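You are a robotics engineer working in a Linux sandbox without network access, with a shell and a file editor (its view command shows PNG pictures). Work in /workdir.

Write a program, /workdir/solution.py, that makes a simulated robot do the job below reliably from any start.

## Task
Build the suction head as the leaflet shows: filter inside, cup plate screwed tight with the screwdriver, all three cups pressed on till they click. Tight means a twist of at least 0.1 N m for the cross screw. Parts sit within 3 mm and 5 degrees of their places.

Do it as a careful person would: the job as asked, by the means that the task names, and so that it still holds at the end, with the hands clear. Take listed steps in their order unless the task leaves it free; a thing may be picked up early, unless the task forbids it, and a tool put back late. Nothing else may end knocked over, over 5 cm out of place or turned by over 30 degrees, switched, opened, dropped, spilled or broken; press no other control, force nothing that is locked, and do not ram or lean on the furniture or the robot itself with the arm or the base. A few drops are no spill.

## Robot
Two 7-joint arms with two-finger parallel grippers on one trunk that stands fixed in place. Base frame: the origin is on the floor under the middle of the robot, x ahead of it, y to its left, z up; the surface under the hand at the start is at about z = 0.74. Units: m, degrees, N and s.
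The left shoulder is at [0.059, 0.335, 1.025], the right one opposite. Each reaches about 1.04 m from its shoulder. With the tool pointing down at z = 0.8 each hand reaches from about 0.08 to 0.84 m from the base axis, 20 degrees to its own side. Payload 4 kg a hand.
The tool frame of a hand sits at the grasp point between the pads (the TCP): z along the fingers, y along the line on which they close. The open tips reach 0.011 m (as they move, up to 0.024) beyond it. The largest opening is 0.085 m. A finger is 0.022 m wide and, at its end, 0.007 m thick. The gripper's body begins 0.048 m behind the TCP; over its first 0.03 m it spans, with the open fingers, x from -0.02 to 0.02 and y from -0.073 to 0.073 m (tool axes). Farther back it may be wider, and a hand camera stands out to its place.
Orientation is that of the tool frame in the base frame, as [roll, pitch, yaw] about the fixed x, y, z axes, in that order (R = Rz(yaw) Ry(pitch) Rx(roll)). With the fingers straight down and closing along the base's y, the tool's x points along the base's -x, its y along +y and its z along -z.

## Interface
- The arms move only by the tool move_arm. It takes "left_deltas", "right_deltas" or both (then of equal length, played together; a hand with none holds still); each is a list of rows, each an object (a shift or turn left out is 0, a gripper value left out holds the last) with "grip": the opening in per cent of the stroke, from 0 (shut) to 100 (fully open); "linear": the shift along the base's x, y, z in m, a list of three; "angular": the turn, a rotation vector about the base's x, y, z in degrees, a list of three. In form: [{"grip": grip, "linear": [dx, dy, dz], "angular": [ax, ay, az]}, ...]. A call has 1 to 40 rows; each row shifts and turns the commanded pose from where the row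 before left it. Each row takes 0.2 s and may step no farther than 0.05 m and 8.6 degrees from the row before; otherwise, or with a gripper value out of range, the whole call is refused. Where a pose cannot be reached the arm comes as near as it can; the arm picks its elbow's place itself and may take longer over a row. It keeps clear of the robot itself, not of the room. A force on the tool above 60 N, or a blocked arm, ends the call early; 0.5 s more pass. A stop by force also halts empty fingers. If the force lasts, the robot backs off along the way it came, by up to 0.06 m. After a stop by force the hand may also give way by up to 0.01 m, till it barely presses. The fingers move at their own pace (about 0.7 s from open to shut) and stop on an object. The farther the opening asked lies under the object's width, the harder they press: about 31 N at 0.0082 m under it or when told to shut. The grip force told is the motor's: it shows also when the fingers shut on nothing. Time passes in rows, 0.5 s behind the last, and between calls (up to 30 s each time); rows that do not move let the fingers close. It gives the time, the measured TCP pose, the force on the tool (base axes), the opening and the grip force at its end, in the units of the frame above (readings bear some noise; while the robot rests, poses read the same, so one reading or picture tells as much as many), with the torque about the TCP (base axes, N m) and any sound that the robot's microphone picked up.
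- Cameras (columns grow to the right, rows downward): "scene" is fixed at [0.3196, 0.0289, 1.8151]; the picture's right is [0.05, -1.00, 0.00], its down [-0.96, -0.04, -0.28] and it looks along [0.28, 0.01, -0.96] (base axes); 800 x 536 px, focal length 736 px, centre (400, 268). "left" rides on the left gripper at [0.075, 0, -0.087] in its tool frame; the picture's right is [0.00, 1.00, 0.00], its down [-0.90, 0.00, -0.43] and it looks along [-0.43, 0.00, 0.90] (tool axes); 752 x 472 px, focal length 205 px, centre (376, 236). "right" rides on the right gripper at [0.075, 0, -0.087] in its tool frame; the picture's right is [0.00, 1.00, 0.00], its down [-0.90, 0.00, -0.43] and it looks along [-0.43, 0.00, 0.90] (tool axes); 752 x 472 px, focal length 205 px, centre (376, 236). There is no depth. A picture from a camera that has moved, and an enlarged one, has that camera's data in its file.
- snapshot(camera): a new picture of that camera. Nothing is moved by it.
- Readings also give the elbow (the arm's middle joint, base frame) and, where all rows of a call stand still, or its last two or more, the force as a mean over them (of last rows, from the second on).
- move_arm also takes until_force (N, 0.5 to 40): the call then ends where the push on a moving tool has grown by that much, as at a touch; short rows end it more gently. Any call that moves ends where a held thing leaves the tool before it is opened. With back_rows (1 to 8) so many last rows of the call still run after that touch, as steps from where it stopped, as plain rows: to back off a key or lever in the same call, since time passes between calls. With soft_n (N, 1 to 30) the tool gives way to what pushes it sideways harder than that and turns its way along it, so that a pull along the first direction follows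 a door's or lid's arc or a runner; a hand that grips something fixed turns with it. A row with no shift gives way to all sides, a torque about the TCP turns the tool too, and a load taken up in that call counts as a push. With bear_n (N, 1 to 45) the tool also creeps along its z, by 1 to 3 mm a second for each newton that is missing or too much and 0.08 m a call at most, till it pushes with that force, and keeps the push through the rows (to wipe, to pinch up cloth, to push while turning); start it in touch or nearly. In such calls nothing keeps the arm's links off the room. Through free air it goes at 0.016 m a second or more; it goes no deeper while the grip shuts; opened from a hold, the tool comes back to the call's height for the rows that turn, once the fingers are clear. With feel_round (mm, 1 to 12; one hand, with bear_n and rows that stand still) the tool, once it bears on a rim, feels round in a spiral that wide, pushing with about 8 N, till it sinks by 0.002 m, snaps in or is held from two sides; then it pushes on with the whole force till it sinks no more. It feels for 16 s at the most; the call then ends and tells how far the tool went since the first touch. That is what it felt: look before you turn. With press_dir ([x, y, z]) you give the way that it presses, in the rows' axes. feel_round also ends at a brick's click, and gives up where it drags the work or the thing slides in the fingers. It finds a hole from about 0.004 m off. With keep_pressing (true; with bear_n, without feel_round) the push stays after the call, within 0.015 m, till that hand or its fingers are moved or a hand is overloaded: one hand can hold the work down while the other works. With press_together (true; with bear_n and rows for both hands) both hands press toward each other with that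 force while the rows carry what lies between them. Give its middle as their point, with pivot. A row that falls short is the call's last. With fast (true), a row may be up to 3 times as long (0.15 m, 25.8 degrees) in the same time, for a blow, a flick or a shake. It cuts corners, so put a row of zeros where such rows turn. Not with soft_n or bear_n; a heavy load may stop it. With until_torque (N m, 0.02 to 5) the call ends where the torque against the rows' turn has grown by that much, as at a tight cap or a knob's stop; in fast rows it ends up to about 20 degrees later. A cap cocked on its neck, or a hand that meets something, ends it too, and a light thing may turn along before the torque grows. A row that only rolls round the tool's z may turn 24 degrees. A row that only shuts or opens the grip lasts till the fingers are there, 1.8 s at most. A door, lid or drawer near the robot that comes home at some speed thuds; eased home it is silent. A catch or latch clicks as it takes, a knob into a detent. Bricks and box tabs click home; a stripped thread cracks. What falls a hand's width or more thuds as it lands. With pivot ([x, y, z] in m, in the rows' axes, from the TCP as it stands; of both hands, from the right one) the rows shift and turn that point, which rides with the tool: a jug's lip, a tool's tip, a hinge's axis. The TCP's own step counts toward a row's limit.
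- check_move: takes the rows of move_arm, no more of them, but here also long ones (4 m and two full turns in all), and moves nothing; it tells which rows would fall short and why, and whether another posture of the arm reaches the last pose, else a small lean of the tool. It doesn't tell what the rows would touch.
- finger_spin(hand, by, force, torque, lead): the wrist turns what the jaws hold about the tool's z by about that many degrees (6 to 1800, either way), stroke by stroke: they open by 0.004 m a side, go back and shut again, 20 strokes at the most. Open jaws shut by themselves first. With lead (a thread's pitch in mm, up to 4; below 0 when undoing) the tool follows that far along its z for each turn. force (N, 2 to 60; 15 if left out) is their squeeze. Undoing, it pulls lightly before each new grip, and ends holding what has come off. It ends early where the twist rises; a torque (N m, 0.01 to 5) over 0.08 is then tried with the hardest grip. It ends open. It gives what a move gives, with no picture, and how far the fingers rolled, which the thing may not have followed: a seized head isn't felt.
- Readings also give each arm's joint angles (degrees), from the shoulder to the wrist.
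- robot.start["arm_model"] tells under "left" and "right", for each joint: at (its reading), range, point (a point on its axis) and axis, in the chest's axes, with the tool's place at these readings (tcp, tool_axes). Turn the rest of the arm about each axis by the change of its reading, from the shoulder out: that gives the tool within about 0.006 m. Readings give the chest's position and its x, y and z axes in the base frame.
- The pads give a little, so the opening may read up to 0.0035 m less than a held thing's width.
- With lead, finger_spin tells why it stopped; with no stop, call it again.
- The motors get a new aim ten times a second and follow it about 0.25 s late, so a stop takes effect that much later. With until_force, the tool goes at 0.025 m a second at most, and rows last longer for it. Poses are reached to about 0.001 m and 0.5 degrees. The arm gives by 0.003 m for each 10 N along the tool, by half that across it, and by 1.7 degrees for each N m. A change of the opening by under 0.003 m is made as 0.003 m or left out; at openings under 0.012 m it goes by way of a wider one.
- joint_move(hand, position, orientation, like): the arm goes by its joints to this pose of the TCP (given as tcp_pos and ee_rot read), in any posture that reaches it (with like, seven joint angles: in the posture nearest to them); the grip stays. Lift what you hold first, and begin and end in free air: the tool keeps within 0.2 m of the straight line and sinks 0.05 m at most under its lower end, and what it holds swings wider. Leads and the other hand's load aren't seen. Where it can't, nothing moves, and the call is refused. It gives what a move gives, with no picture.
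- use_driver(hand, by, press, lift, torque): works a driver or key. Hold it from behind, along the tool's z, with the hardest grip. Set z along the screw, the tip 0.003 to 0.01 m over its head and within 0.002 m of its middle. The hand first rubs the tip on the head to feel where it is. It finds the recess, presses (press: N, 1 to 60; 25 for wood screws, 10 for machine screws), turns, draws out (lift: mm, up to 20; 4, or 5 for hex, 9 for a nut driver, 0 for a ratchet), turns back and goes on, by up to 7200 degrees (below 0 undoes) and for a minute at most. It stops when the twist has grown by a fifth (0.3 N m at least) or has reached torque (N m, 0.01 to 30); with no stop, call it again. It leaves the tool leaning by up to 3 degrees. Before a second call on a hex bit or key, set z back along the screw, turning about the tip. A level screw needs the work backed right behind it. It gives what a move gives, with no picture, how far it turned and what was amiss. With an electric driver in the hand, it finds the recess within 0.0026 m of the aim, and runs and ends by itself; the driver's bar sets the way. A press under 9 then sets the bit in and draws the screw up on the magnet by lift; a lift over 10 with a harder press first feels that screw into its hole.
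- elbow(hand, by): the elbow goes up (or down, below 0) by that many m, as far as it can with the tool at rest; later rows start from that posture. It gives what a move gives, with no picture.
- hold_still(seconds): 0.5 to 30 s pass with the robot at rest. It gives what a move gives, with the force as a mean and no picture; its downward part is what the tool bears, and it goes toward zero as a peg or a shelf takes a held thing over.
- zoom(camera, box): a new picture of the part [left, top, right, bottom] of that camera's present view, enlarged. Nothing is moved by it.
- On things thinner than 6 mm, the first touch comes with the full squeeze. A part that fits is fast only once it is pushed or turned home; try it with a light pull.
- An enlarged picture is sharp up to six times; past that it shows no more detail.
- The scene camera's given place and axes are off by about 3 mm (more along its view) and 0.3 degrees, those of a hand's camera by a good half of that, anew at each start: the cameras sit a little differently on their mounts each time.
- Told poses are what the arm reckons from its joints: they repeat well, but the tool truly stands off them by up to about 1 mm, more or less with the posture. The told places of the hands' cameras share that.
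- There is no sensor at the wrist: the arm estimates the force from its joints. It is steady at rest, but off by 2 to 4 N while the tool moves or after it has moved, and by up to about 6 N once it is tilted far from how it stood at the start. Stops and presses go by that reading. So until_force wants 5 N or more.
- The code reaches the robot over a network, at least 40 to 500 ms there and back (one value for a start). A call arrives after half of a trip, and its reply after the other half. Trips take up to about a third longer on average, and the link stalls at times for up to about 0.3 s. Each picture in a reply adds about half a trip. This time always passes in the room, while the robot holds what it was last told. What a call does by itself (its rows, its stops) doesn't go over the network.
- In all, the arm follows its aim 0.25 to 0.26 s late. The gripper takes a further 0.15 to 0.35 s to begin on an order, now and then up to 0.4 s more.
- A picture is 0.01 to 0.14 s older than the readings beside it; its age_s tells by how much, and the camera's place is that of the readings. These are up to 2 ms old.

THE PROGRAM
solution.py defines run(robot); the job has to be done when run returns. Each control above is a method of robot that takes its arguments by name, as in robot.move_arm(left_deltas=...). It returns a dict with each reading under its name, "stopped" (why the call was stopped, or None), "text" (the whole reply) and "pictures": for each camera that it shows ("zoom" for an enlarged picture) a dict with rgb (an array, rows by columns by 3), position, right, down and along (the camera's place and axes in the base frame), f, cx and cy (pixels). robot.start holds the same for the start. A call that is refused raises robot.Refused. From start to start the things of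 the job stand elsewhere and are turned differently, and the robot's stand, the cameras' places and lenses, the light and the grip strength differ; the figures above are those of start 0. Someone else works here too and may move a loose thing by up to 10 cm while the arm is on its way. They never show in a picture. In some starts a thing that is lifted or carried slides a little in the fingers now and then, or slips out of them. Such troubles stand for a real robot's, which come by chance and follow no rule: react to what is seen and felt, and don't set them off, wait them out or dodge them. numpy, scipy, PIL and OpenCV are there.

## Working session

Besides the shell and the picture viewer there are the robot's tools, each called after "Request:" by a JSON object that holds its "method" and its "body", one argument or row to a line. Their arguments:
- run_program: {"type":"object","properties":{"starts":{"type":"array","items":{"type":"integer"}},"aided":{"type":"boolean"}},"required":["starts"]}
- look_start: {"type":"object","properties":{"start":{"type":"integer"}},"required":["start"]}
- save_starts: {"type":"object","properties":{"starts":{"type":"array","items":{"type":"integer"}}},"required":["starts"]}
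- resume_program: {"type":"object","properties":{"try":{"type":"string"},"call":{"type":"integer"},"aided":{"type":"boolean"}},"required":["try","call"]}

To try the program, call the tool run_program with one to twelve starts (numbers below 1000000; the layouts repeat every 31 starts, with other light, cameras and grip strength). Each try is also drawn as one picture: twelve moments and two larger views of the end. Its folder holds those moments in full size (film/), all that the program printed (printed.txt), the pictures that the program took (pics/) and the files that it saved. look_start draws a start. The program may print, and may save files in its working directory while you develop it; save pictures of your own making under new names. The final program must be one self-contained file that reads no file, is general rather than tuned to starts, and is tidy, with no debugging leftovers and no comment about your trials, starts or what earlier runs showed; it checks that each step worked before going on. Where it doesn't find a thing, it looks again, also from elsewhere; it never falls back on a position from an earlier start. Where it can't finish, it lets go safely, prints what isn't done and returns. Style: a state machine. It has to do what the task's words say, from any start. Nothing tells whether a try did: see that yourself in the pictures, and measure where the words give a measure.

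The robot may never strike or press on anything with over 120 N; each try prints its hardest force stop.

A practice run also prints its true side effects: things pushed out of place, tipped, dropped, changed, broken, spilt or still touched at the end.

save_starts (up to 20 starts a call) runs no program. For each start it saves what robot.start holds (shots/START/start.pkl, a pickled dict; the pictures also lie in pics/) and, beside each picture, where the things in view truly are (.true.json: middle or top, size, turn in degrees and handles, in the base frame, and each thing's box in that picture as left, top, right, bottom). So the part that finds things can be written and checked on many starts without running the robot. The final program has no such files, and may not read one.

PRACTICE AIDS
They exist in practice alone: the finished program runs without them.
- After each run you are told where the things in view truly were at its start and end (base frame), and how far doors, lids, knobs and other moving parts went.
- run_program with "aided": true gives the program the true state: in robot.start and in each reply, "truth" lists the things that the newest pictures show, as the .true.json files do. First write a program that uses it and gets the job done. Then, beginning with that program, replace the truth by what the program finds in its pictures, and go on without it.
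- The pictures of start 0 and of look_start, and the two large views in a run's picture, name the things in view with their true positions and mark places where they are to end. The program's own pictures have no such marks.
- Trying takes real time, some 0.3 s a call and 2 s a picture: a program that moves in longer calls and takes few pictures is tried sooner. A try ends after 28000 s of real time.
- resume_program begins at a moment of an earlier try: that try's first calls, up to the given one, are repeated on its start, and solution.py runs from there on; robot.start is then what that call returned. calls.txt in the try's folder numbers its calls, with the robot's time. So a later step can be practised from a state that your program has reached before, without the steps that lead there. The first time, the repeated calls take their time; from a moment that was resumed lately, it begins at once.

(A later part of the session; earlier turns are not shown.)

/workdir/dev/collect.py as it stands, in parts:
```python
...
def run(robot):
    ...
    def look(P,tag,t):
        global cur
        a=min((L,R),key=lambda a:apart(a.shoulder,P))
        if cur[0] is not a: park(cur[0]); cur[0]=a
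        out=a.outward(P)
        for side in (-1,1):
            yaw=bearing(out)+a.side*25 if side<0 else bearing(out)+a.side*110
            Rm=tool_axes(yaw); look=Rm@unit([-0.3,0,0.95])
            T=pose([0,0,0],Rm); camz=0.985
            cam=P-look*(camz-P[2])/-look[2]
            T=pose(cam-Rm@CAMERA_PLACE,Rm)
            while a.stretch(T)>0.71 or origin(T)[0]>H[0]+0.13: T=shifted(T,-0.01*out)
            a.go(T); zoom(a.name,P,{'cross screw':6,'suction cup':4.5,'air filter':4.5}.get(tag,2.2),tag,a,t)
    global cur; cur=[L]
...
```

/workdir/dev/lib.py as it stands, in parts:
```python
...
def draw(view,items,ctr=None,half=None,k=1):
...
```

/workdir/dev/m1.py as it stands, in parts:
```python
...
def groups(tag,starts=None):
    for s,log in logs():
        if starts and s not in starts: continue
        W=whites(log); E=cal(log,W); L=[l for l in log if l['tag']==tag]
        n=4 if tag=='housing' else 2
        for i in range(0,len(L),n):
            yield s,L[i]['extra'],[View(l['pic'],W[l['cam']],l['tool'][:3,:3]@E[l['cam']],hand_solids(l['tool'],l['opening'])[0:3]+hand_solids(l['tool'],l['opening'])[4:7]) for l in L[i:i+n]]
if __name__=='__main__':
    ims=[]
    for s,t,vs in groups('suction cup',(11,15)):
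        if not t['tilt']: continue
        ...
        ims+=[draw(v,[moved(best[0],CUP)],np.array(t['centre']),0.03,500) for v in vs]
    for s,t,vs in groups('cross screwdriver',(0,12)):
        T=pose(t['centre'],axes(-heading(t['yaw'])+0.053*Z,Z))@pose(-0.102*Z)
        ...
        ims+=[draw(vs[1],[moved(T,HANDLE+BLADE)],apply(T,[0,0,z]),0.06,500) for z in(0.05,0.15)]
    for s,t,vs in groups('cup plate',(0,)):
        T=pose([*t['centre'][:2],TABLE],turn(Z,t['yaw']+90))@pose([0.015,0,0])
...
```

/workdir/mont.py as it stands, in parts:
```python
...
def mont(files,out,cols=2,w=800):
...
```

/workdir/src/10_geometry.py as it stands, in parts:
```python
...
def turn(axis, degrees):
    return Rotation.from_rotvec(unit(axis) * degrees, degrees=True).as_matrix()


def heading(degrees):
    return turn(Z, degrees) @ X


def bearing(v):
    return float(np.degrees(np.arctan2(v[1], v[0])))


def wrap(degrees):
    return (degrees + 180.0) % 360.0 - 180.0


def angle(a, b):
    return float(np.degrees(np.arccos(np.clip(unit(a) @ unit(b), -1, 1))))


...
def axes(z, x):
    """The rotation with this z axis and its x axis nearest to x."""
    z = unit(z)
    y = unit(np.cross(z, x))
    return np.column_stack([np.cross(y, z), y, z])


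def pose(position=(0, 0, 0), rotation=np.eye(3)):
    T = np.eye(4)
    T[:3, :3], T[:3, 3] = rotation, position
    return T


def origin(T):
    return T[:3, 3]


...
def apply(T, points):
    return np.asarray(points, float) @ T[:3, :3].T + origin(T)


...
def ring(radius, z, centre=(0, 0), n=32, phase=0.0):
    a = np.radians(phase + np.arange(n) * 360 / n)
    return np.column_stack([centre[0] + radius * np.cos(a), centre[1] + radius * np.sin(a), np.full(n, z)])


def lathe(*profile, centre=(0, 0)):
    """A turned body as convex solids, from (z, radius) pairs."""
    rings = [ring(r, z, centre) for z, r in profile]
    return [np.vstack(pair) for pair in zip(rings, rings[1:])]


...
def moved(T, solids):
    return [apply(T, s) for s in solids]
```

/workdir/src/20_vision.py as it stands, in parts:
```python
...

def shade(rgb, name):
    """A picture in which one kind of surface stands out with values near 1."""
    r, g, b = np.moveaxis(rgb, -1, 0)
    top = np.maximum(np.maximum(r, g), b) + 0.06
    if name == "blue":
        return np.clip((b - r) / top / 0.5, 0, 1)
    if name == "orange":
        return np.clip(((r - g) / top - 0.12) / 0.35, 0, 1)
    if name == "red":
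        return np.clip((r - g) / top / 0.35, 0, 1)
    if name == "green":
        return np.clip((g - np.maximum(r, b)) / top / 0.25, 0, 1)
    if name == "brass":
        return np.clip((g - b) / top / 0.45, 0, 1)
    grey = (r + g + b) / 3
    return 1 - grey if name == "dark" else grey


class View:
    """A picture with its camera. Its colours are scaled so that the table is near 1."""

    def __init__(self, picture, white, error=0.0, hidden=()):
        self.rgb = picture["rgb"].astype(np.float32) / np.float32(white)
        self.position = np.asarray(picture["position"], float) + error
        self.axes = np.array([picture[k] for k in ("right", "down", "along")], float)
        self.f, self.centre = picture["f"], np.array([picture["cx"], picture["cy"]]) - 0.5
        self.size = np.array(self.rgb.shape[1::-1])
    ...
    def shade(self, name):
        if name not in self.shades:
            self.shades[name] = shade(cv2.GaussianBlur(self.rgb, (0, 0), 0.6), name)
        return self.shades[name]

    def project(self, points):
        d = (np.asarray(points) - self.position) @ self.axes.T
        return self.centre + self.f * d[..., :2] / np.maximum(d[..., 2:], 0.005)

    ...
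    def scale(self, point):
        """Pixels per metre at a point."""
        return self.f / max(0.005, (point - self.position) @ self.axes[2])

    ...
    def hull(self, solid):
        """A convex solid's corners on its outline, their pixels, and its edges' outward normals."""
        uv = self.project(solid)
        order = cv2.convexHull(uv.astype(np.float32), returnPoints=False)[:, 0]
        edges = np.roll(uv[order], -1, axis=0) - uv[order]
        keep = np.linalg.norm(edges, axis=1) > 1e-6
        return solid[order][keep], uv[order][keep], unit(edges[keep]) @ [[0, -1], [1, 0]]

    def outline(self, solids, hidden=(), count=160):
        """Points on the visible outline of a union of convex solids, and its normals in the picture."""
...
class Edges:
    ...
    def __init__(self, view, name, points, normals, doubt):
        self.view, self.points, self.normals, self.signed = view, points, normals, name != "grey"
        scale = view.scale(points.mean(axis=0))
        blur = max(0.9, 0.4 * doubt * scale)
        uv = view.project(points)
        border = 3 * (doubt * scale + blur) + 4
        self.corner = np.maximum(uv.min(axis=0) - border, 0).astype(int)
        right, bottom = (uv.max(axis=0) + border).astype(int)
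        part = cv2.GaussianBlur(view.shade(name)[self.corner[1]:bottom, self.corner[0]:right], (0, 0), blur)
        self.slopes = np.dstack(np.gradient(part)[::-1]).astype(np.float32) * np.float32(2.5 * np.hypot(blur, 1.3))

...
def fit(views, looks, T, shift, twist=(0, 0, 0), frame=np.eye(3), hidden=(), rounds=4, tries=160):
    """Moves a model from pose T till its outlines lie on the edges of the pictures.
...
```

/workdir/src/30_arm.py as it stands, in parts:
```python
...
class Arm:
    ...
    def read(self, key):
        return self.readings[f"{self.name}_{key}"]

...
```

View /workdir/v/a.png

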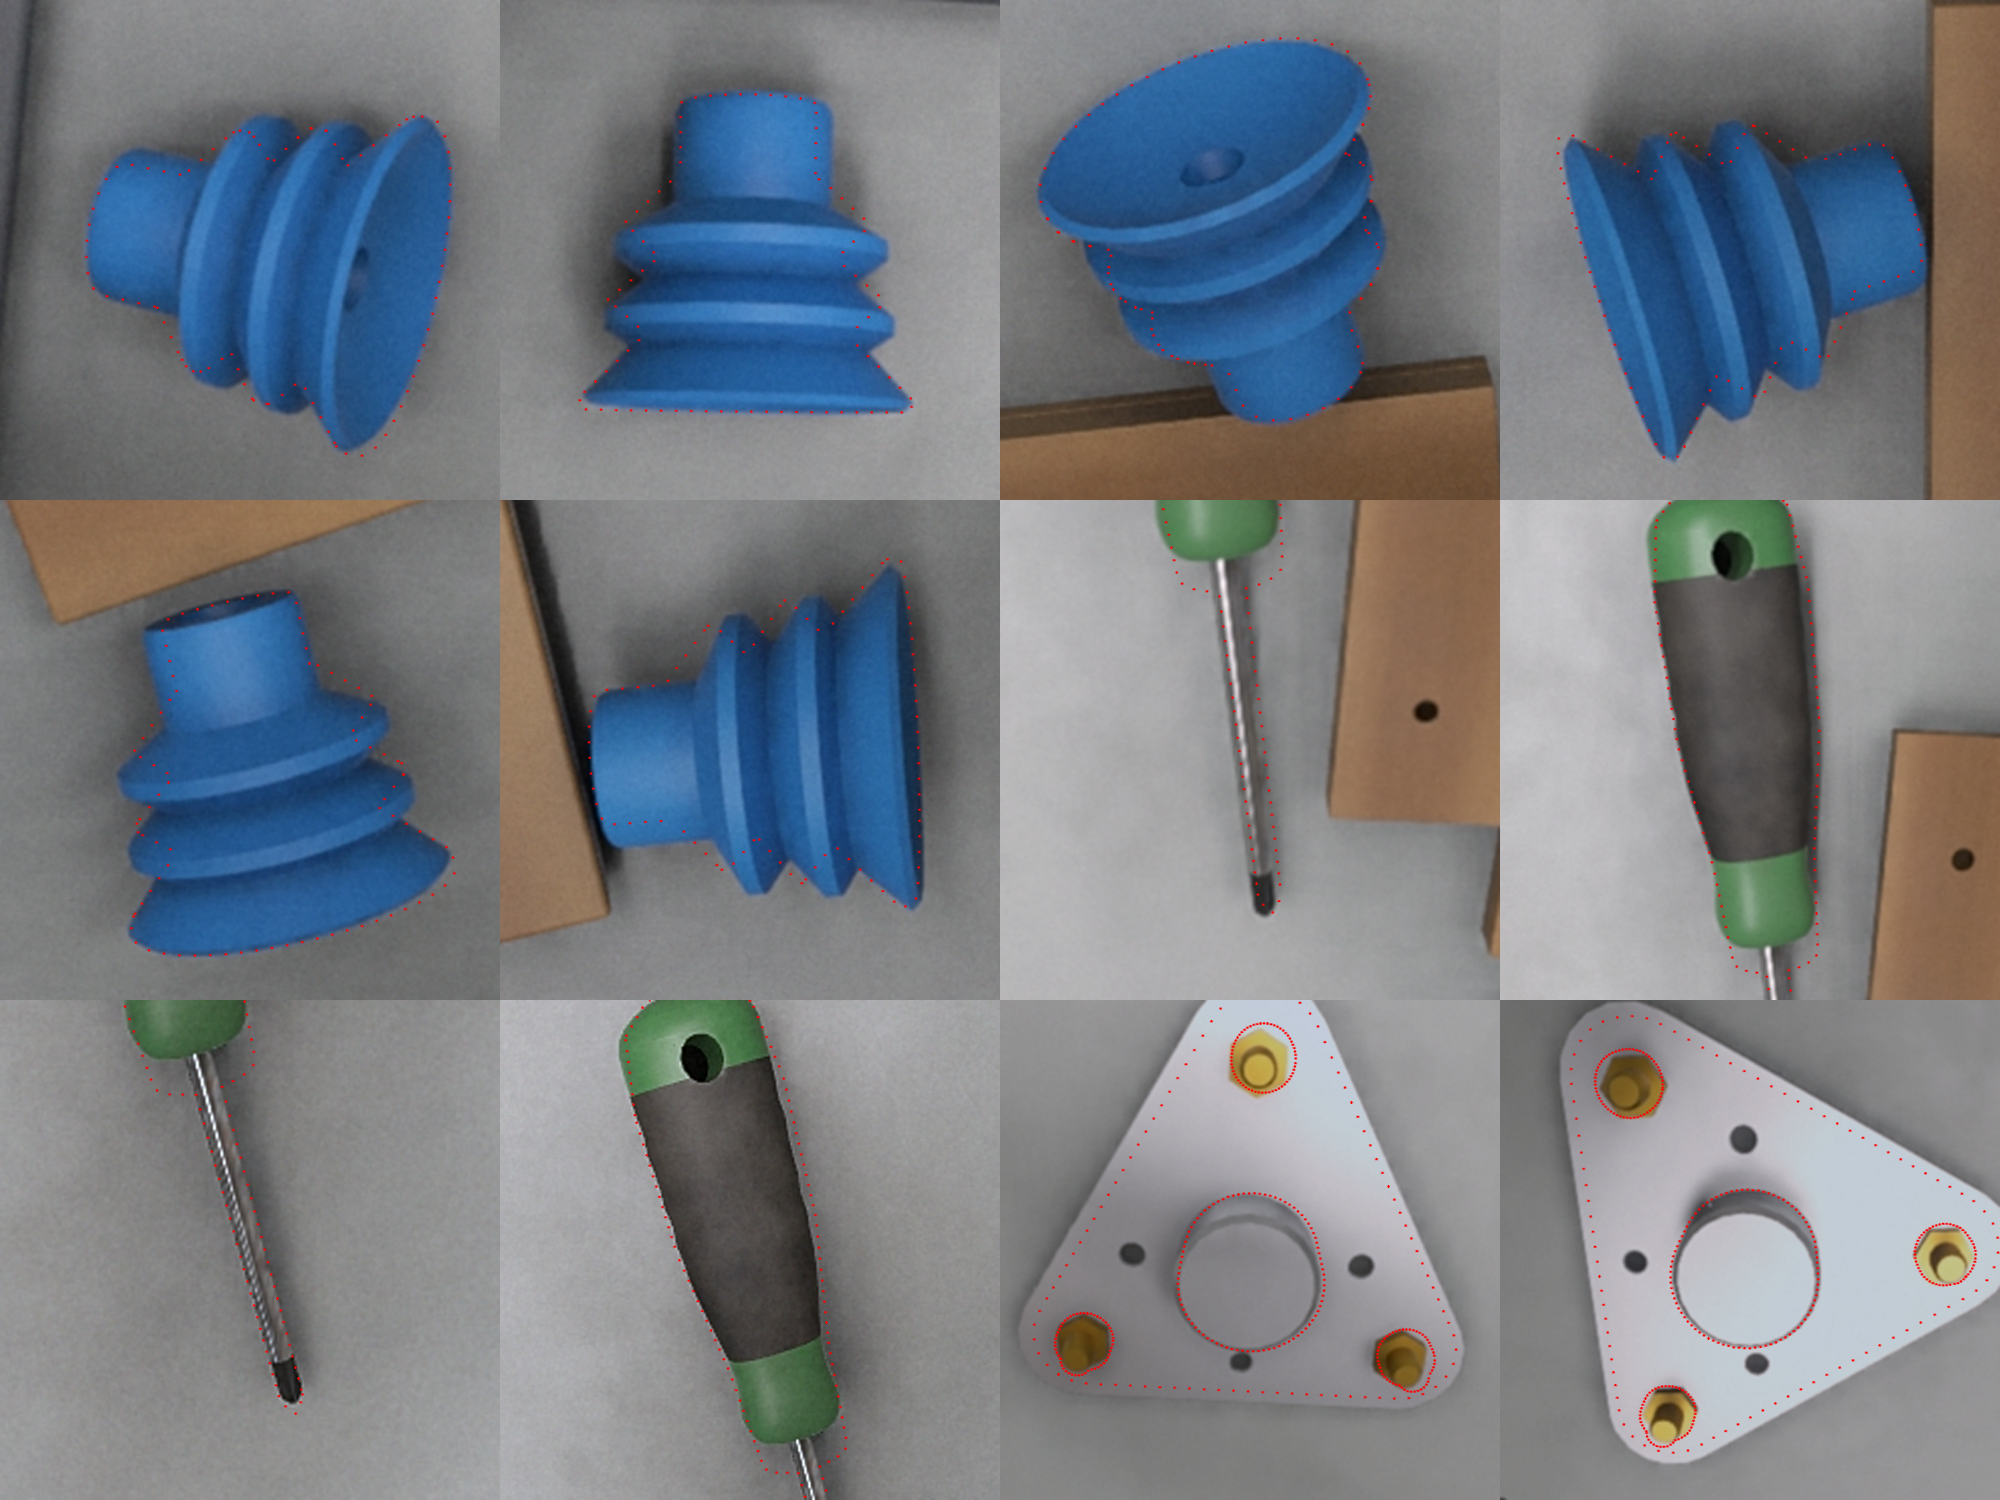

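```bash
cd /workdir/dev; cat > m2.py <<'E'
from m1 import *
from scipy.optimize import least_squares
def edge_pts(v,name,solids,rng=8):
    P,N=v.outline(solids,count=120); uv=v.project(P); t=np.arange(-rng,rng+.01,0.25)
    q=uv[:,None]+t[None,:,None]*N[:,None]
    g=-np.gradient(map_coordinates(cv2.GaussianBlur(v.shade(name),(0,0),1),[q[...,1],q[...,0]],order=1),axis=1)
    if name=='grey': g=abs(g)
    g=g*np.exp(-(t/rng)**2/2); k=g.argmax(1); ok=g.max(1)>0.006
    gg=np.maximum(g-0.7*g.max(1)[:,None],0)*(abs(t-t[k][:,None])<2.5); d=(gg*t).sum(1)/(gg.sum(1)+1e-9)
    return uv[ok]+d[ok,None]*N[ok]
def dist(v,solids,pts):
    out=[]
    for f in solids:
        _,px,n=v.hull(f); out.append((pts@n.T-(px*n).sum(1)).max(1))
    return np.min(out,0)
def refine(model,p,data,dof,its=4,rng=8,prior=0.3):
    """model(p mm)->looks ; data: [views,T]; dof: indices of [tx ty tz rx ry rz] (world)"""
    p=np.array(p,float); p0=p.copy(); n=len(p); m=len(dof)
    def TT(T,z):
        x=np.zeros(6); x[dof]=z; return pose(origin(T)+x[:3]/1000,Rotation.from_rotvec(x[3:],degrees=True).as_matrix()@T[:3,:3])
    for it in range(its):
        O=[[(v,k,edge_pts(v,nm,moved(T,so),rng)) for v in vs for k,(nm,so) in enumerate(model(p/1000))] for vs,T in data]
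        def f(x):
            M=model((x[:n]-100)/1000); r=[]
            for (vs,T),o,z in zip(data,O,(x[n:]-100).reshape(-1,m)):
                T=TT(T,z); r+=[dist(v,moved(T,M[k][1]),q) for v,k,q in o if len(q)]
            return np.concatenate(r+[(x[:n]-100-p0)*prior])
        sz=[sum(len(q) for _,_,q in o) for o in O]; S=np.zeros((sum(sz)+n,n+m*len(data))); S[:,:n]=1; i=0
        for j,k in enumerate(sz): S[i:i+k,n+m*j:n+m*j+m]=1; i+=k
        r=least_squares(f,np.r_[p,np.zeros(m*len(data))]+100,loss='soft_l1',f_scale=0.5,jac_sparsity=S,diff_step=3e-4,max_nfev=10)
        p=r.x[:n]-100
        for d,z in zip(data,(r.x[n:]-100).reshape(-1,m)): d[1]=TT(d[1],z)
    print(np.round(p,2),'med px',np.median(abs(r.fun)))
    return p
def hexa(r,z,c,ph): return ring(r,z,c,6,ph)
if __name__=='__main__':
    ims=[]
    # cups
    data=[];tr=[]
    for s,t,vs in groups('suction cup',(11,15,0,7)):
        if t['tilt']: T=max((fit(vs,[('blue',CUP)],pose(t['centre'],axes(heading(a)+0.3*Z,Z))@pose(-0.018*Z),(0.003,)*3,(8,8,20)) for a in range(0,360,45)),key=lambda r:r[1])[0]
        else: T=fit(vs,[('blue',CUP)],pose(t['centre'])@pose(-0.018*Z),(0.003,)*3)[0]
        data.append([vs,T]);tr.append(t)
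    def cup(p): return [('blue',lathe((0,p[0]),(p[1],p[0]),(p[2],p[3]),(p[2]+.0016,p[3]),(p[4],p[5]),(p[6],p[7]),(p[6]+.0016,p[7]),(p[8],p[9]),(0.035,p[10]),(0.036,p[10])))]
    p=refine(cup,[9.5,12,15.5,16,20.5,12.5,24,17,29,13.5,19.3],data,[0,1,2,3,4,5],prior=0.5)
    for (vs,T),t in zip(data,tr):
        print(t['centre'],t['tilt'],apply(T,[0,0,.018]),'%.1f'%angle(T[:3,2],Z))
        if t['tilt']: ims.append(draw(vs[0],[moved(T,cup(p/1000)[0][1])],np.array(t['centre']),0.03,400))
    # filter
    data=[[vs,fit(vs,[('orange',FILTER)],pose([*t['centre'][:2],TABLE]),(0.003,0.003,0))[0]] for s,t,vs in groups('air filter',(0,2,4,7,9))]
    p=refine(lambda p:[('orange',lathe((0,p[0]),(p[1],p[0])))],[16,38],data,[0,1])
    # plate
    data=[[vs,fit(vs,[('brass',BRASS)],pose([*t['centre'][:2],TABLE],turn(Z,t['yaw']+90))@pose([0.015,0,0]),(0.003,0.003,0),(0,0,3))[0]] for s,t,vs in groups('cup plate',(0,2,4,7,9,11,12))]
    def brass(p):
        N=[p[0]*heading(a) for a in(60,-60,180)]
        return [('brass',[s for c in N for s in [np.vstack([hexa(p[1],z,c,p[5]*1000) for z in(0.008,p[2])])]+lathe((p[2],p[3]),(p[4],p[3]),centre=c)]),
          ('dark',[ring(p[6],0.008,(0,y)) for y in(-p[7],p[7])]+[ring(p[8],0.008,(p[9],0))]),('grey',[np.vstack([ring(p[10],z,c) for c in N for z in (0, PLATE_THICKNESS)])])]
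    p=refine(brass,[60,8.5,13,4.7,23,0,3.5,35,3.2,35,20],data,[0,1,5],prior=0.1)
    ims+=[draw(v,[moved(T,m[1]) for m in brass(p/1000)],apply(T,NIPPLES[k]*0.8),0.035,400) for vs,T in data[:2] for v,k in zip(vs,(0,2))]
    # driver
    data=[];tr=[]
    for s,t,vs in groups('cross screwdriver',(0,2,7,9,11,12)):
        T=pose(t['centre'],axes(-heading(t['yaw'])+0.053*Z,Z))@pose(-0.102*Z)
        data.append([vs,fit(vs,[('dark',HANDLE),('grey',BLADE)],T,(0.003,)*3,(2,2,3),rounds=5)[0]]);tr.append(t)
    def drv(p): return [('dark',lathe((p[0],p[1]),(p[0]+.004,p[2]),(0.122,p[3]),(0.138,p[4]),(0.154,p[5]),(0.17,p[6]),(0.188,p[7]),(p[9]-.005,p[8]),(p[9],0.007))),('dark',lathe((0,0.001),(0.005,p[10]),(p[11],p[10])))]
    p=refine(drv,[103,8,11,11,14,16.5,16.5,16,13,204,3,12],data,[0,1,2,3,4,5],prior=0.3)
    for (vs,T),t in zip(data,tr): print(t['centre'],t['yaw'],origin(T),apply(T,[0,0,.102]),'%.1f %.1f'%(90-angle(T[:3,2],Z),bearing(-T[:3,2])))
    vs,T=data[0]; ims+=[draw(vs[1],[moved(T,m[1]) for m in drv(p/1000)],apply(T,[0,0,z]),0.04,400) for z in(0.02,0.125,0.18)]
    mont(ims,'/workdir/v/a.png',5,400)
E
time python m2.py
```

```text
[ 9.43 11.94 16.24 16.29 21.34 12.84 25.29 17.44 29.39 14.45 19.88] med px 0.4806583947541867
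[0.727, 0.158, 0.758] 0 [0.7266 0.1578 0.7598] 0.8
[0.705, -0.194, 0.758] 0 [ 0.7046 -0.1924  0.7617] 1.4
[0.644, -0.278, 0.758] 0 [ 0.6432 -0.2766  0.7603] 0.4
[0.665, -0.038, 0.758] 0 [ 0.6646 -0.0376  0.76  ] 2.3
[0.689, -0.167, 0.77] 0 [ 0.6885 -0.1666  0.7723] 1.6
[0.676, -0.281, 0.758] 0 [ 0.6756 -0.2806  0.7608] 3.1
[0.567, 0.185, 0.756] 67 [0.5669 0.1852 0.7576] 66.6
[0.74, 0.182, 0.758] 0 [0.7401 0.1828 0.758 ] 1.1
[0.58, -0.065, 0.758] 0 [ 0.5799 -0.0655  0.759 ] 2.5
[0.529, -0.051, 0.758] 0 [ 0.5292 -0.0512  0.759 ] 1.7
[0.609, -0.153, 0.756] 76 [ 0.6099 -0.1534  0.7576] 75.1
[0.767, -0.268, 0.756] 78 [ 0.7672 -0.268   0.7578] 77.2
[15.54 40.31] med px 1.0077633469244205
[58.01  8.26 14.64  4.64 22.52  0.01  3.76 34.97  3.44 35.   20.83] med px 0.5347239251759532
[102.77  10.71  13.18  12.04  15.12  16.39  16.4   16.52  15.57 202.19   2.71  12.97] med px 0.5372024300808107
[0.551, -0.128, 0.755] -81.0 [ 0.5662 -0.2264  0.7493] [ 0.5502 -0.1258  0.7555] 3.5 -81.0
[0.525, -0.177, 0.755] -66.0 [ 0.5661 -0.2697  0.7492] [ 0.5251 -0.1765  0.7555] 3.5 -66.2
[0.447, -0.095, 0.755] -72.0 [ 0.4762 -0.1903  0.7477] [ 0.4459 -0.0931  0.7535] 3.3 -72.7
[0.387, -0.095, 0.755] -123.0 [ 0.331  -0.1777  0.7498] [ 0.3874 -0.0929  0.7556] 3.2 -123.7
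[0.466, -0.14, 0.755] -112.0 [ 0.4274 -0.2328  0.7484] [ 0.4667 -0.1389  0.7539] 3.1 -112.7
[0.402, -0.06, 0.755] -57.0 [ 0.4564 -0.1449  0.7496] [ 0.4011 -0.0594  0.7555] 3.3 -57.1
real	0m24.742s
user	0m24.594s
sys	0m0.328s
```

View /workdir/v/a.png

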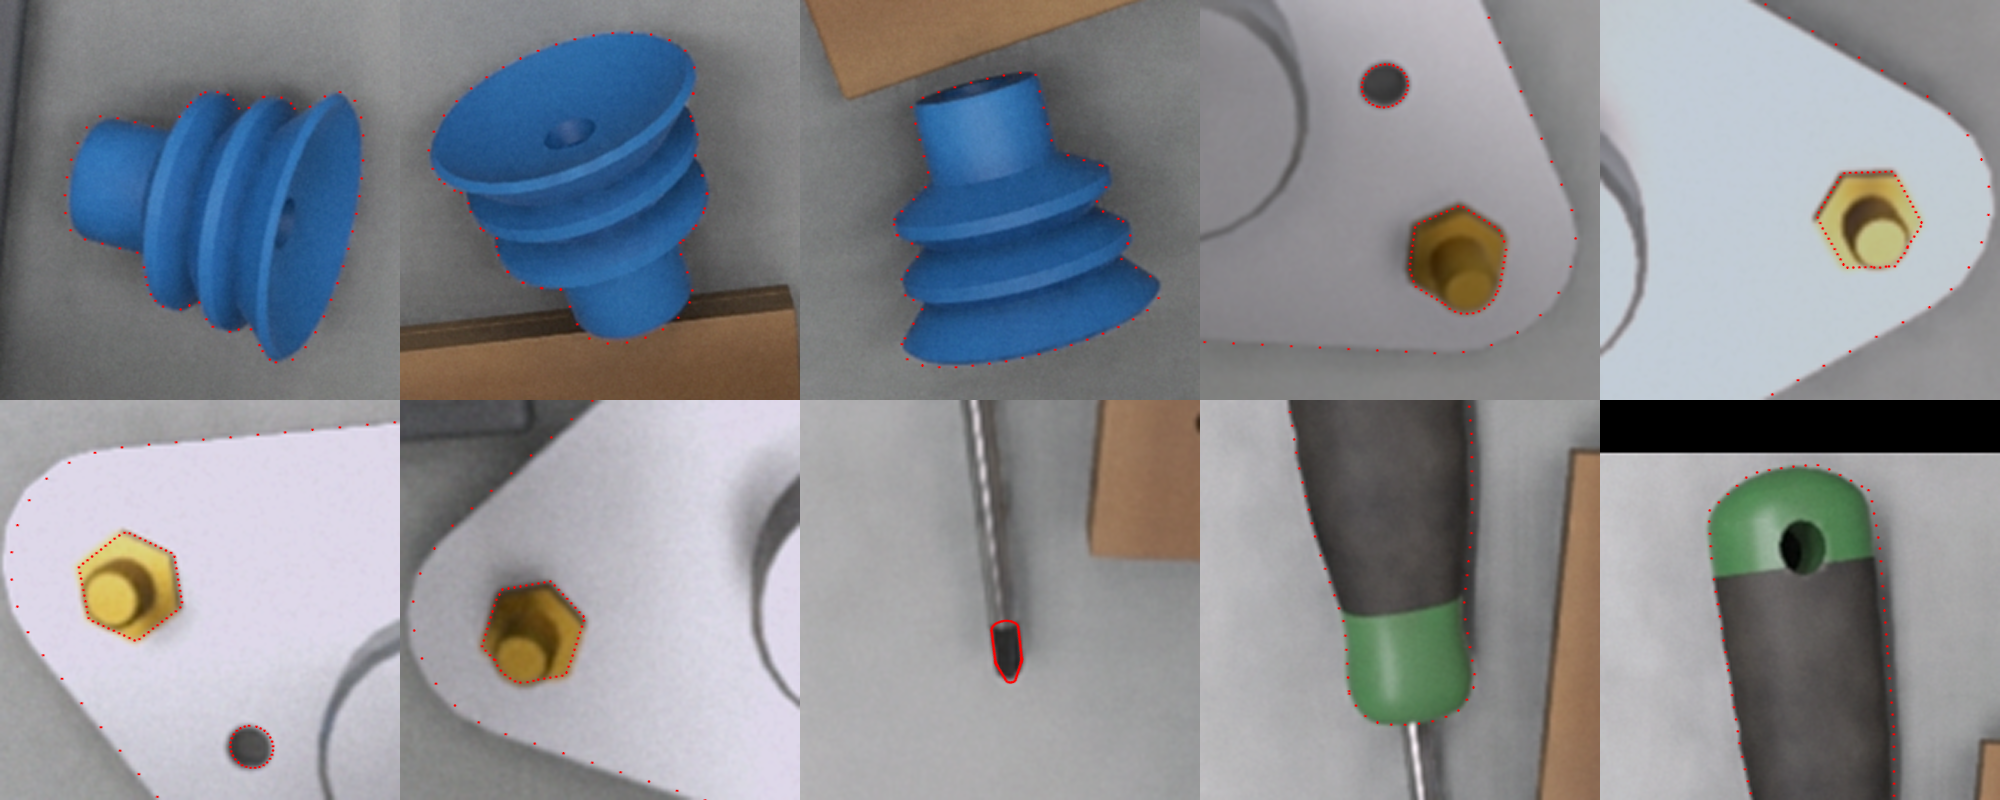

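```bash
cd /workdir/src; python - <<'E'
s=open('20_vision.py').read()
a=s.index('def shade(rgb, name):'); b=s.index('class View:')
s=s[:a]+'''SHADES = {"grey": (1 / 3, 1 / 3, 1 / 3), "dark": (-1 / 3, -1 / 3, -1 / 3), "blue": (-1.5, 0, 1.5),
          "orange": (2, -1.5, -0.5), "red": (3, -3, 0), "green": (-2.5, 5, -2.5), "brass": (1, 1, -2)}


'''+s[b:]
s=s.replace('''        if name not in self.shades:
            self.shades[name] = shade(cv2.GaussianBlur(self.rgb, (0, 0), 0.6), name)''','''        """The picture with its colours mixed so that one kind of surface stands out."""
        if name not in self.shades:
            self.shades[name] = self.rgb @ np.float32(SHADES[name])''')
s=s.replace("blur = max(0.9, 0.4 * doubt * scale)","blur = max(1.1, 0.4 * doubt * scale)")
open('20_vision.py','w').write(s)
E
cat > 15_models.py <<'E'

# ------------------------------------------------------------- the parts' shapes
# A turned part has its origin at the end that goes into the assembly; its z runs to the other end.

HOUSING_TOP = 0.075
SCREW_HOLES = np.array([[0, 0.035, 0], [0, -0.035, 0]])
NIPPLES = np.array([0.058 * heading(a) for a in (60, -60, 180)])
PLATE_TOP, NIPPLE_TOP, BOSS_TOP = 0.008, 0.023, 0.030
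RACK_TOP = 0.012

FILTER = lathe((0, 0.016), (0.038, 0.016))
CUP = lathe((0, 0.0094), (0.012, 0.0094), (0.0162, 0.0162), (0.0178, 0.0162), (0.0213, 0.0128),
            (0.0253, 0.0173), (0.0269, 0.0173), (0.0294, 0.0144), (0.035, 0.0197), (0.036, 0.0197))
SHANK = lathe((0, 0.0022), (0.001, 0.003), (0.016, 0.003))
HEAD = lathe((0.016, 0.0056), (0.0206, 0.0056))
BIT = lathe((0, 0.001), (0.005, 0.0028), (0.013, 0.0028))
BLADE = lathe((0.013, 0.003), (0.103, 0.003))
HANDLE = lathe((0.103, 0.0107), (0.107, 0.0128), (0.122, 0.0122), (0.138, 0.0151), (0.154, 0.0164),
               (0.188, 0.0164), (0.197, 0.0153), (0.202, 0.007))
TRIANGLE = [np.vstack([ring(0.0208, z, c) for c in NIPPLES for z in (0, PLATE_TOP)])]
BOSS = lathe((PLATE_TOP, 0.021), (BOSS_TOP, 0.021))
BRASS = [s for c in NIPPLES for s in [np.vstack([ring(0.0084, z, c, 6) for z in (PLATE_TOP, 0.0135)])]
         + lathe((0.0135, 0.0047), (NIPPLE_TOP, 0.0047), centre=c)]
PLATE_HOLES = [ring(0.0037, PLATE_TOP, c) for c in SCREW_HOLES]
PIN_HOLE = [ring(0.0034, PLATE_TOP, (0.035, 0))]

E
cd ../dev; cat > m3.py <<'E'
from m2 import *
def lying(p,a,slope=12,s=0.009,h=0.004): return pose([p[0],p[1],TABLE+h],axes(turn(Z,a)@turn(Y,-slope)@X,Z))@pose(-s*Z)
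ims=[];data=[]
for s,t,vs in groups('cross screw'):
    t0=time.time()
    c=np.array(t['centre'])+np.random.default_rng(s).normal(0,0.002,3)
    R=sorted([fit(vs,[('grey',SHANK+HEAD)],lying(c,a),(0.003,0.003,0),(0,0,15),rounds=3,tries=80) for a in range(0,360,45)],key=lambda r:-r[1])
    T,q=fit(vs,[('grey',SHANK+HEAD)],R[0][0],(0.001,0.001,0.0005),(0,0,5))
    other=max([r[1] for r in R if angle(r[0][:3,2],T[:3,2])>60])
    print(s,(apply(T,[0,0,.009])-t['centre'])*1000,'%.0f'%wrap(bearing(T[:3,2])-t['yaw']),'q %.2f %.2f other %.2f'%(q,R[0][1],other),'%.1fs'%(time.time()-t0))
    data.append([vs,T]); ims+=[draw(v,[moved(T,SHANK+HEAD)],np.array(t['centre']),0.017,250) for v in vs]
mont(ims,'/workdir/v/a.png',8,250)
refine(lambda p:[('grey',lathe((0,p[0]),(0.001,p[1]),(p[2],p[1]))+lathe((p[2],p[3]),(p[4],p[3]),(p[5],p[6])))],[2.2,3,16,5.6,19,20.6,4.5],data,[0,1,5],rng=4,prior=2)
E
time python m3.py
```

```text
0 [ 1.6041  0.0585 -0.0255] 129 q 0.22 0.21 other 0.14 0.3s
0 [ 0.2801 -0.2956 -0.7759] 126 q 0.21 0.21 other 0.14 0.3s
2 [ 1.4065 -2.6074  0.1464] -130 q 0.22 0.21 other 0.17 0.3s
2 [-0.2955 -2.2483  0.6513] 128 q 0.24 0.23 other 0.17 0.3s
3 [ 2.9194 -2.7202  0.0064] 125 q 0.18 0.18 other 0.15 0.3s
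3 [ 0.1188  0.37   -0.2483] 136 q 0.19 0.18 other 0.16 0.3s
4 [ 3.0442 -0.56   -0.3012] -128 q 0.20 0.19 other 0.15 0.4s
4 [2.7615 0.4441 0.4192] 127 q 0.21 0.20 other 0.13 0.4s
6 [-0.4673  3.0125  0.0137] 109 q 0.18 0.18 other 0.14 0.4s
6 [ 3.513   1.7478 -0.3264] -125 q 0.19 0.19 other 0.14 0.4s
7 [ 1.38    2.083  -0.7775] 129 q 0.22 0.20 other 0.16 0.3s
7 [ 2.8982  1.3989 -0.5033] -126 q 0.17 0.17 other 0.12 0.4s
9 [ 1.7108  2.1128 -0.1678] -129 q 0.22 0.22 other 0.15 0.3s
9 [ 0.3694 -1.8726 -0.5014] 132 q 0.19 0.18 other 0.16 0.4s
11 [1.7828 0.4879 0.2563] -66 q 0.16 0.16 other 0.15 0.4s
11 [-0.6324  1.6266 -0.4338] 180 q 0.22 0.21 other 0.18 0.4s
12 [ 0.4196 -0.7352  0.7127] 124 q 0.20 0.19 other 0.17 0.4s
12 [-1.9747  0.3413 -0.5572] 138 q 0.24 0.23 other 0.20 0.3s
15 [ 1.4335 -0.9416 -0.6467] -133 q 0.20 0.19 other 0.16 0.4s
15 [ 0.3922 -1.7118 -0.2935] -131 q 0.21 0.20 other 0.17 0.4s
16 [-0.5406  0.3449 -1.0436] -126 q 0.21 0.20 other 0.17 0.4s
16 [ 1.7058  1.0195 -0.5887] -124 q 0.20 0.19 other 0.15 0.4s
20 [-0.4732  2.2006  0.6285] 135 q 0.21 0.20 other 0.14 0.4s
20 [-2.0506 -0.918  -0.3381] -150 q 0.16 0.16 other 0.15 0.4s
[ 2.    2.98 15.83  5.31 18.95 19.69  4.54] med px 0.9158598886746248
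real	0m15.736s
user	0m15.755s
sys	0m0.172s
```

View /workdir/v/a.png

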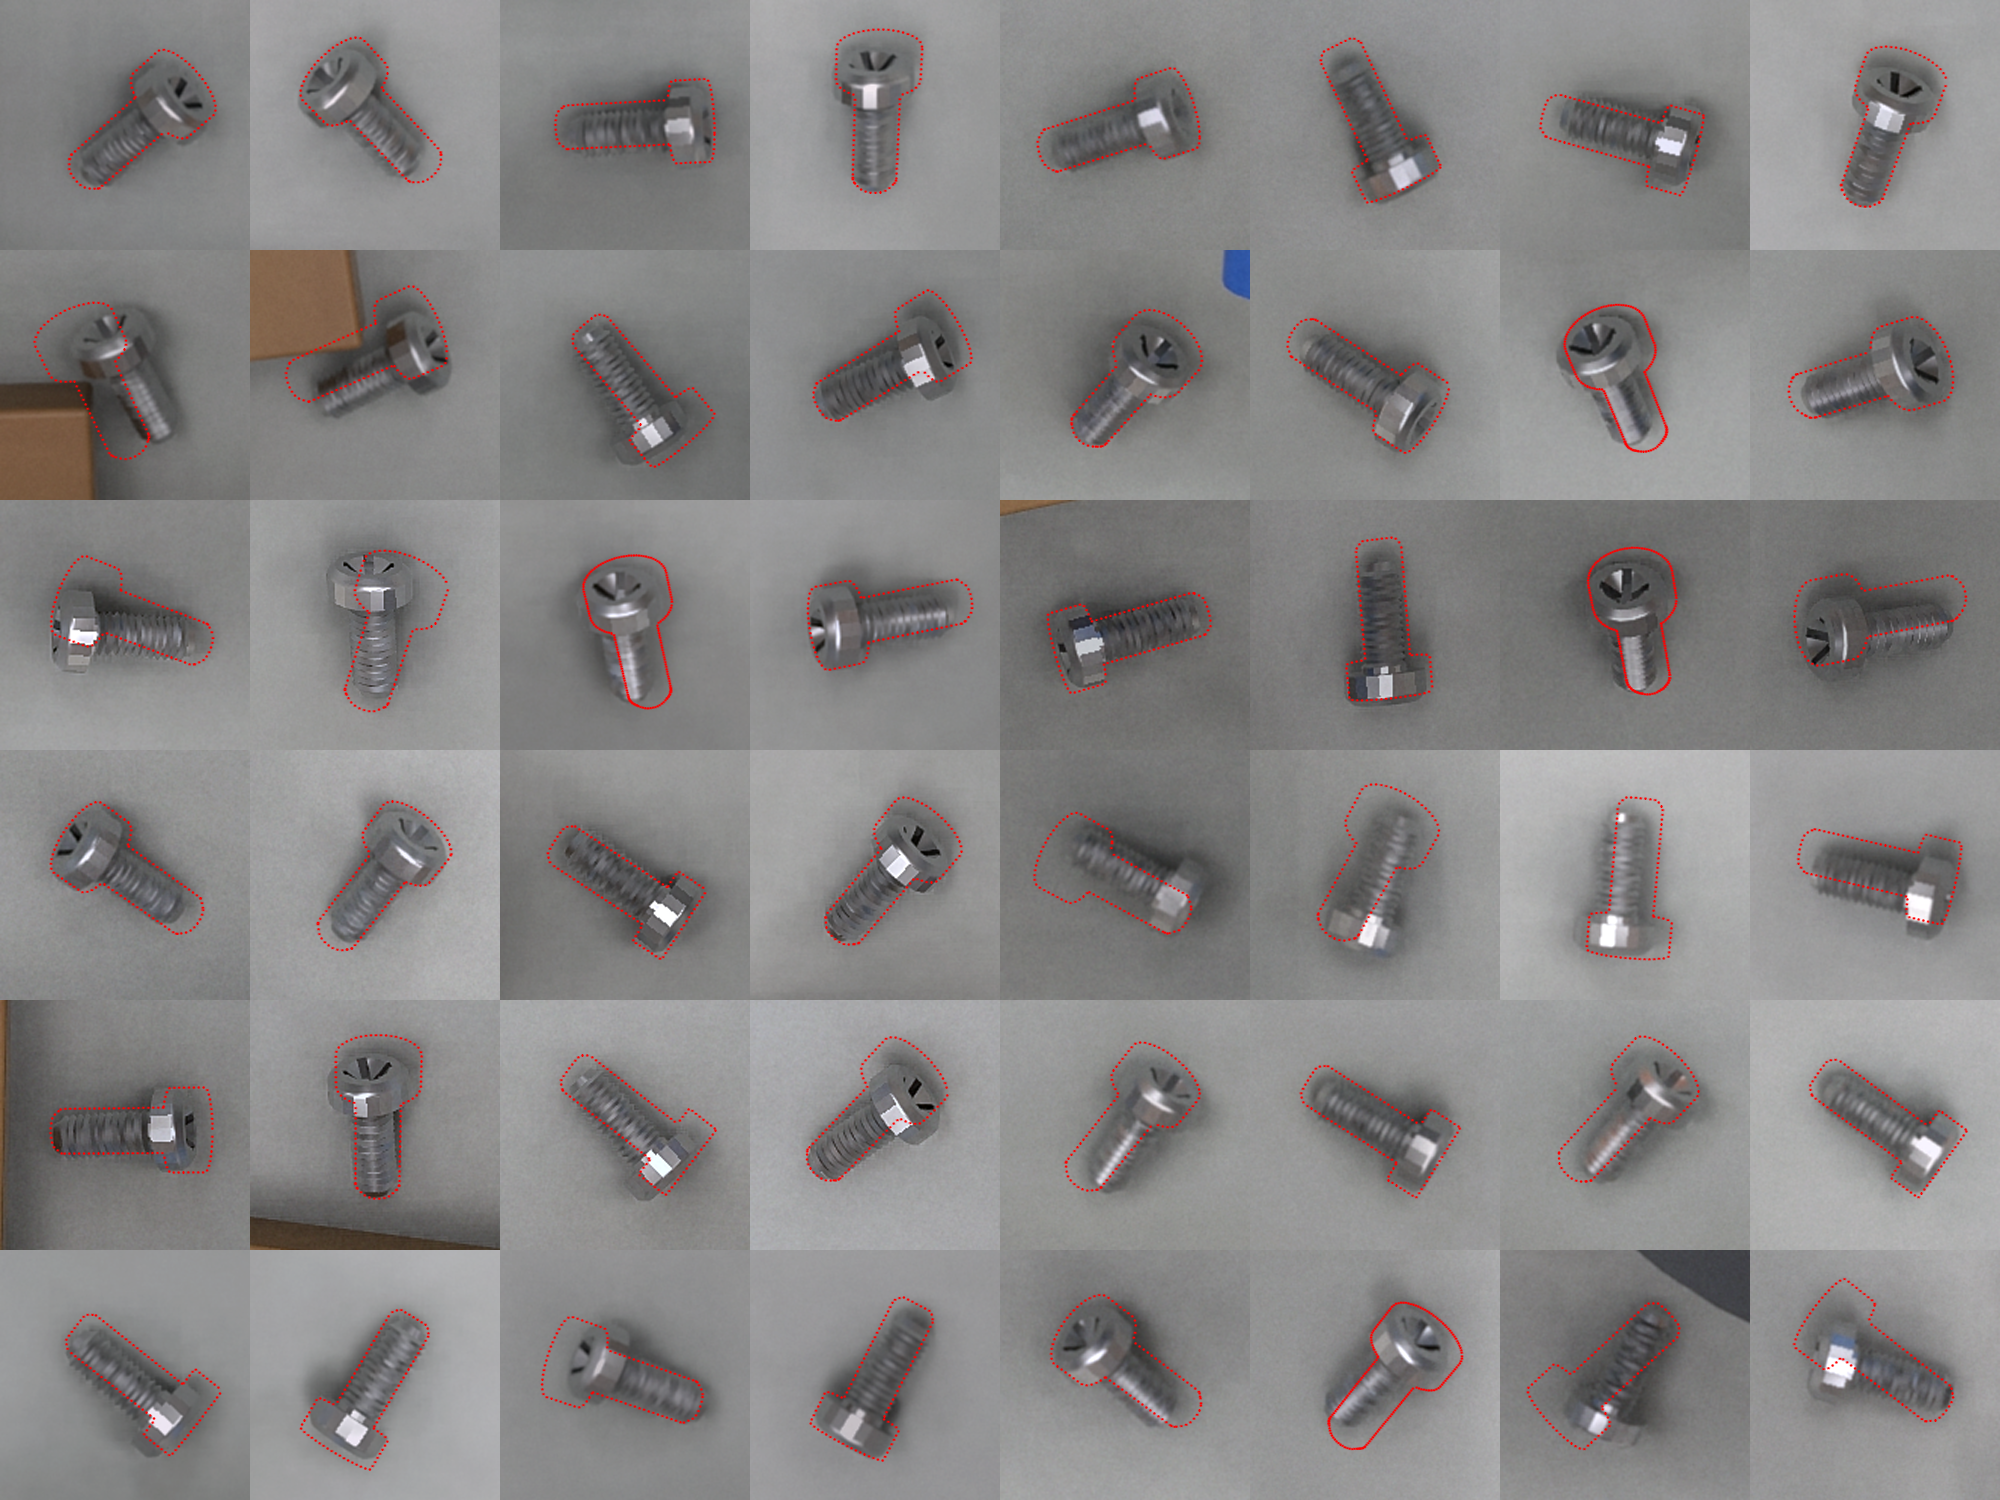

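```bash
cd /workdir/dev; cat > m4.py <<'E'
from m2 import *
def lying(p,a,slope=12,s=0.009,h=0.0043): return pose([p[0],p[1],TABLE+h],axes(turn(Z,a)@turn(Y,-slope)@X,Z))@pose(-s*Z)
G=list(groups('cross screw')); pickle.dump([(s,t,[(v.rgb,v.position,v.axes,v.f,v.centre) for v in vs]) for s,t,vs in G],open('/tmp/screws.pkl','wb'))
ims=[]
def rough(v,P):
    k=v.scale(P)/1000; g=v.shade('grey')
    g0=cv2.GaussianBlur(g,(0,0),max(0.7,0.15*k))
    med=cv2.resize(cv2.medianBlur(np.clip(cv2.resize(g0,None,fx=1.5/k,fy=1.5/k,interpolation=cv2.INTER_AREA)*128,0,255).astype(np.uint8),25),tuple(v.size),interpolation=cv2.INTER_LINEAR)/128.
    band=np.abs(g0-cv2.GaussianBlur(g,(0,0),max(1.4,0.45*k)))/med
    e=cv2.GaussianBlur(band,(0,0),0.3*k); fl=np.median(e)
    e=np.maximum(e-1.2*fl,0); a=e/(e+0.008)
    d=np.abs(g0/med-1); b=d/(d+0.15)
    return a.astype(np.float32),b.astype(np.float32)
for s,t,vs in G[::2]:
    for v in vs[:1]:
        a,b=rough(v,np.array(t['centre'])); 
        for im in (v.rgb,np.dstack([a]*3)*1.7,np.dstack([b]*3)*1.7):
            w=View.__new__(View); w.__dict__=dict(v.__dict__); w.rgb=im; ims.append(draw(w,[],np.array(t['centre']),0.02,220))
mont(ims,'/workdir/v/a.png',9,220)
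E
time python m4.py
```

```text
real	0m2.589s
user	0m2.347s
sys	0m0.446s
```

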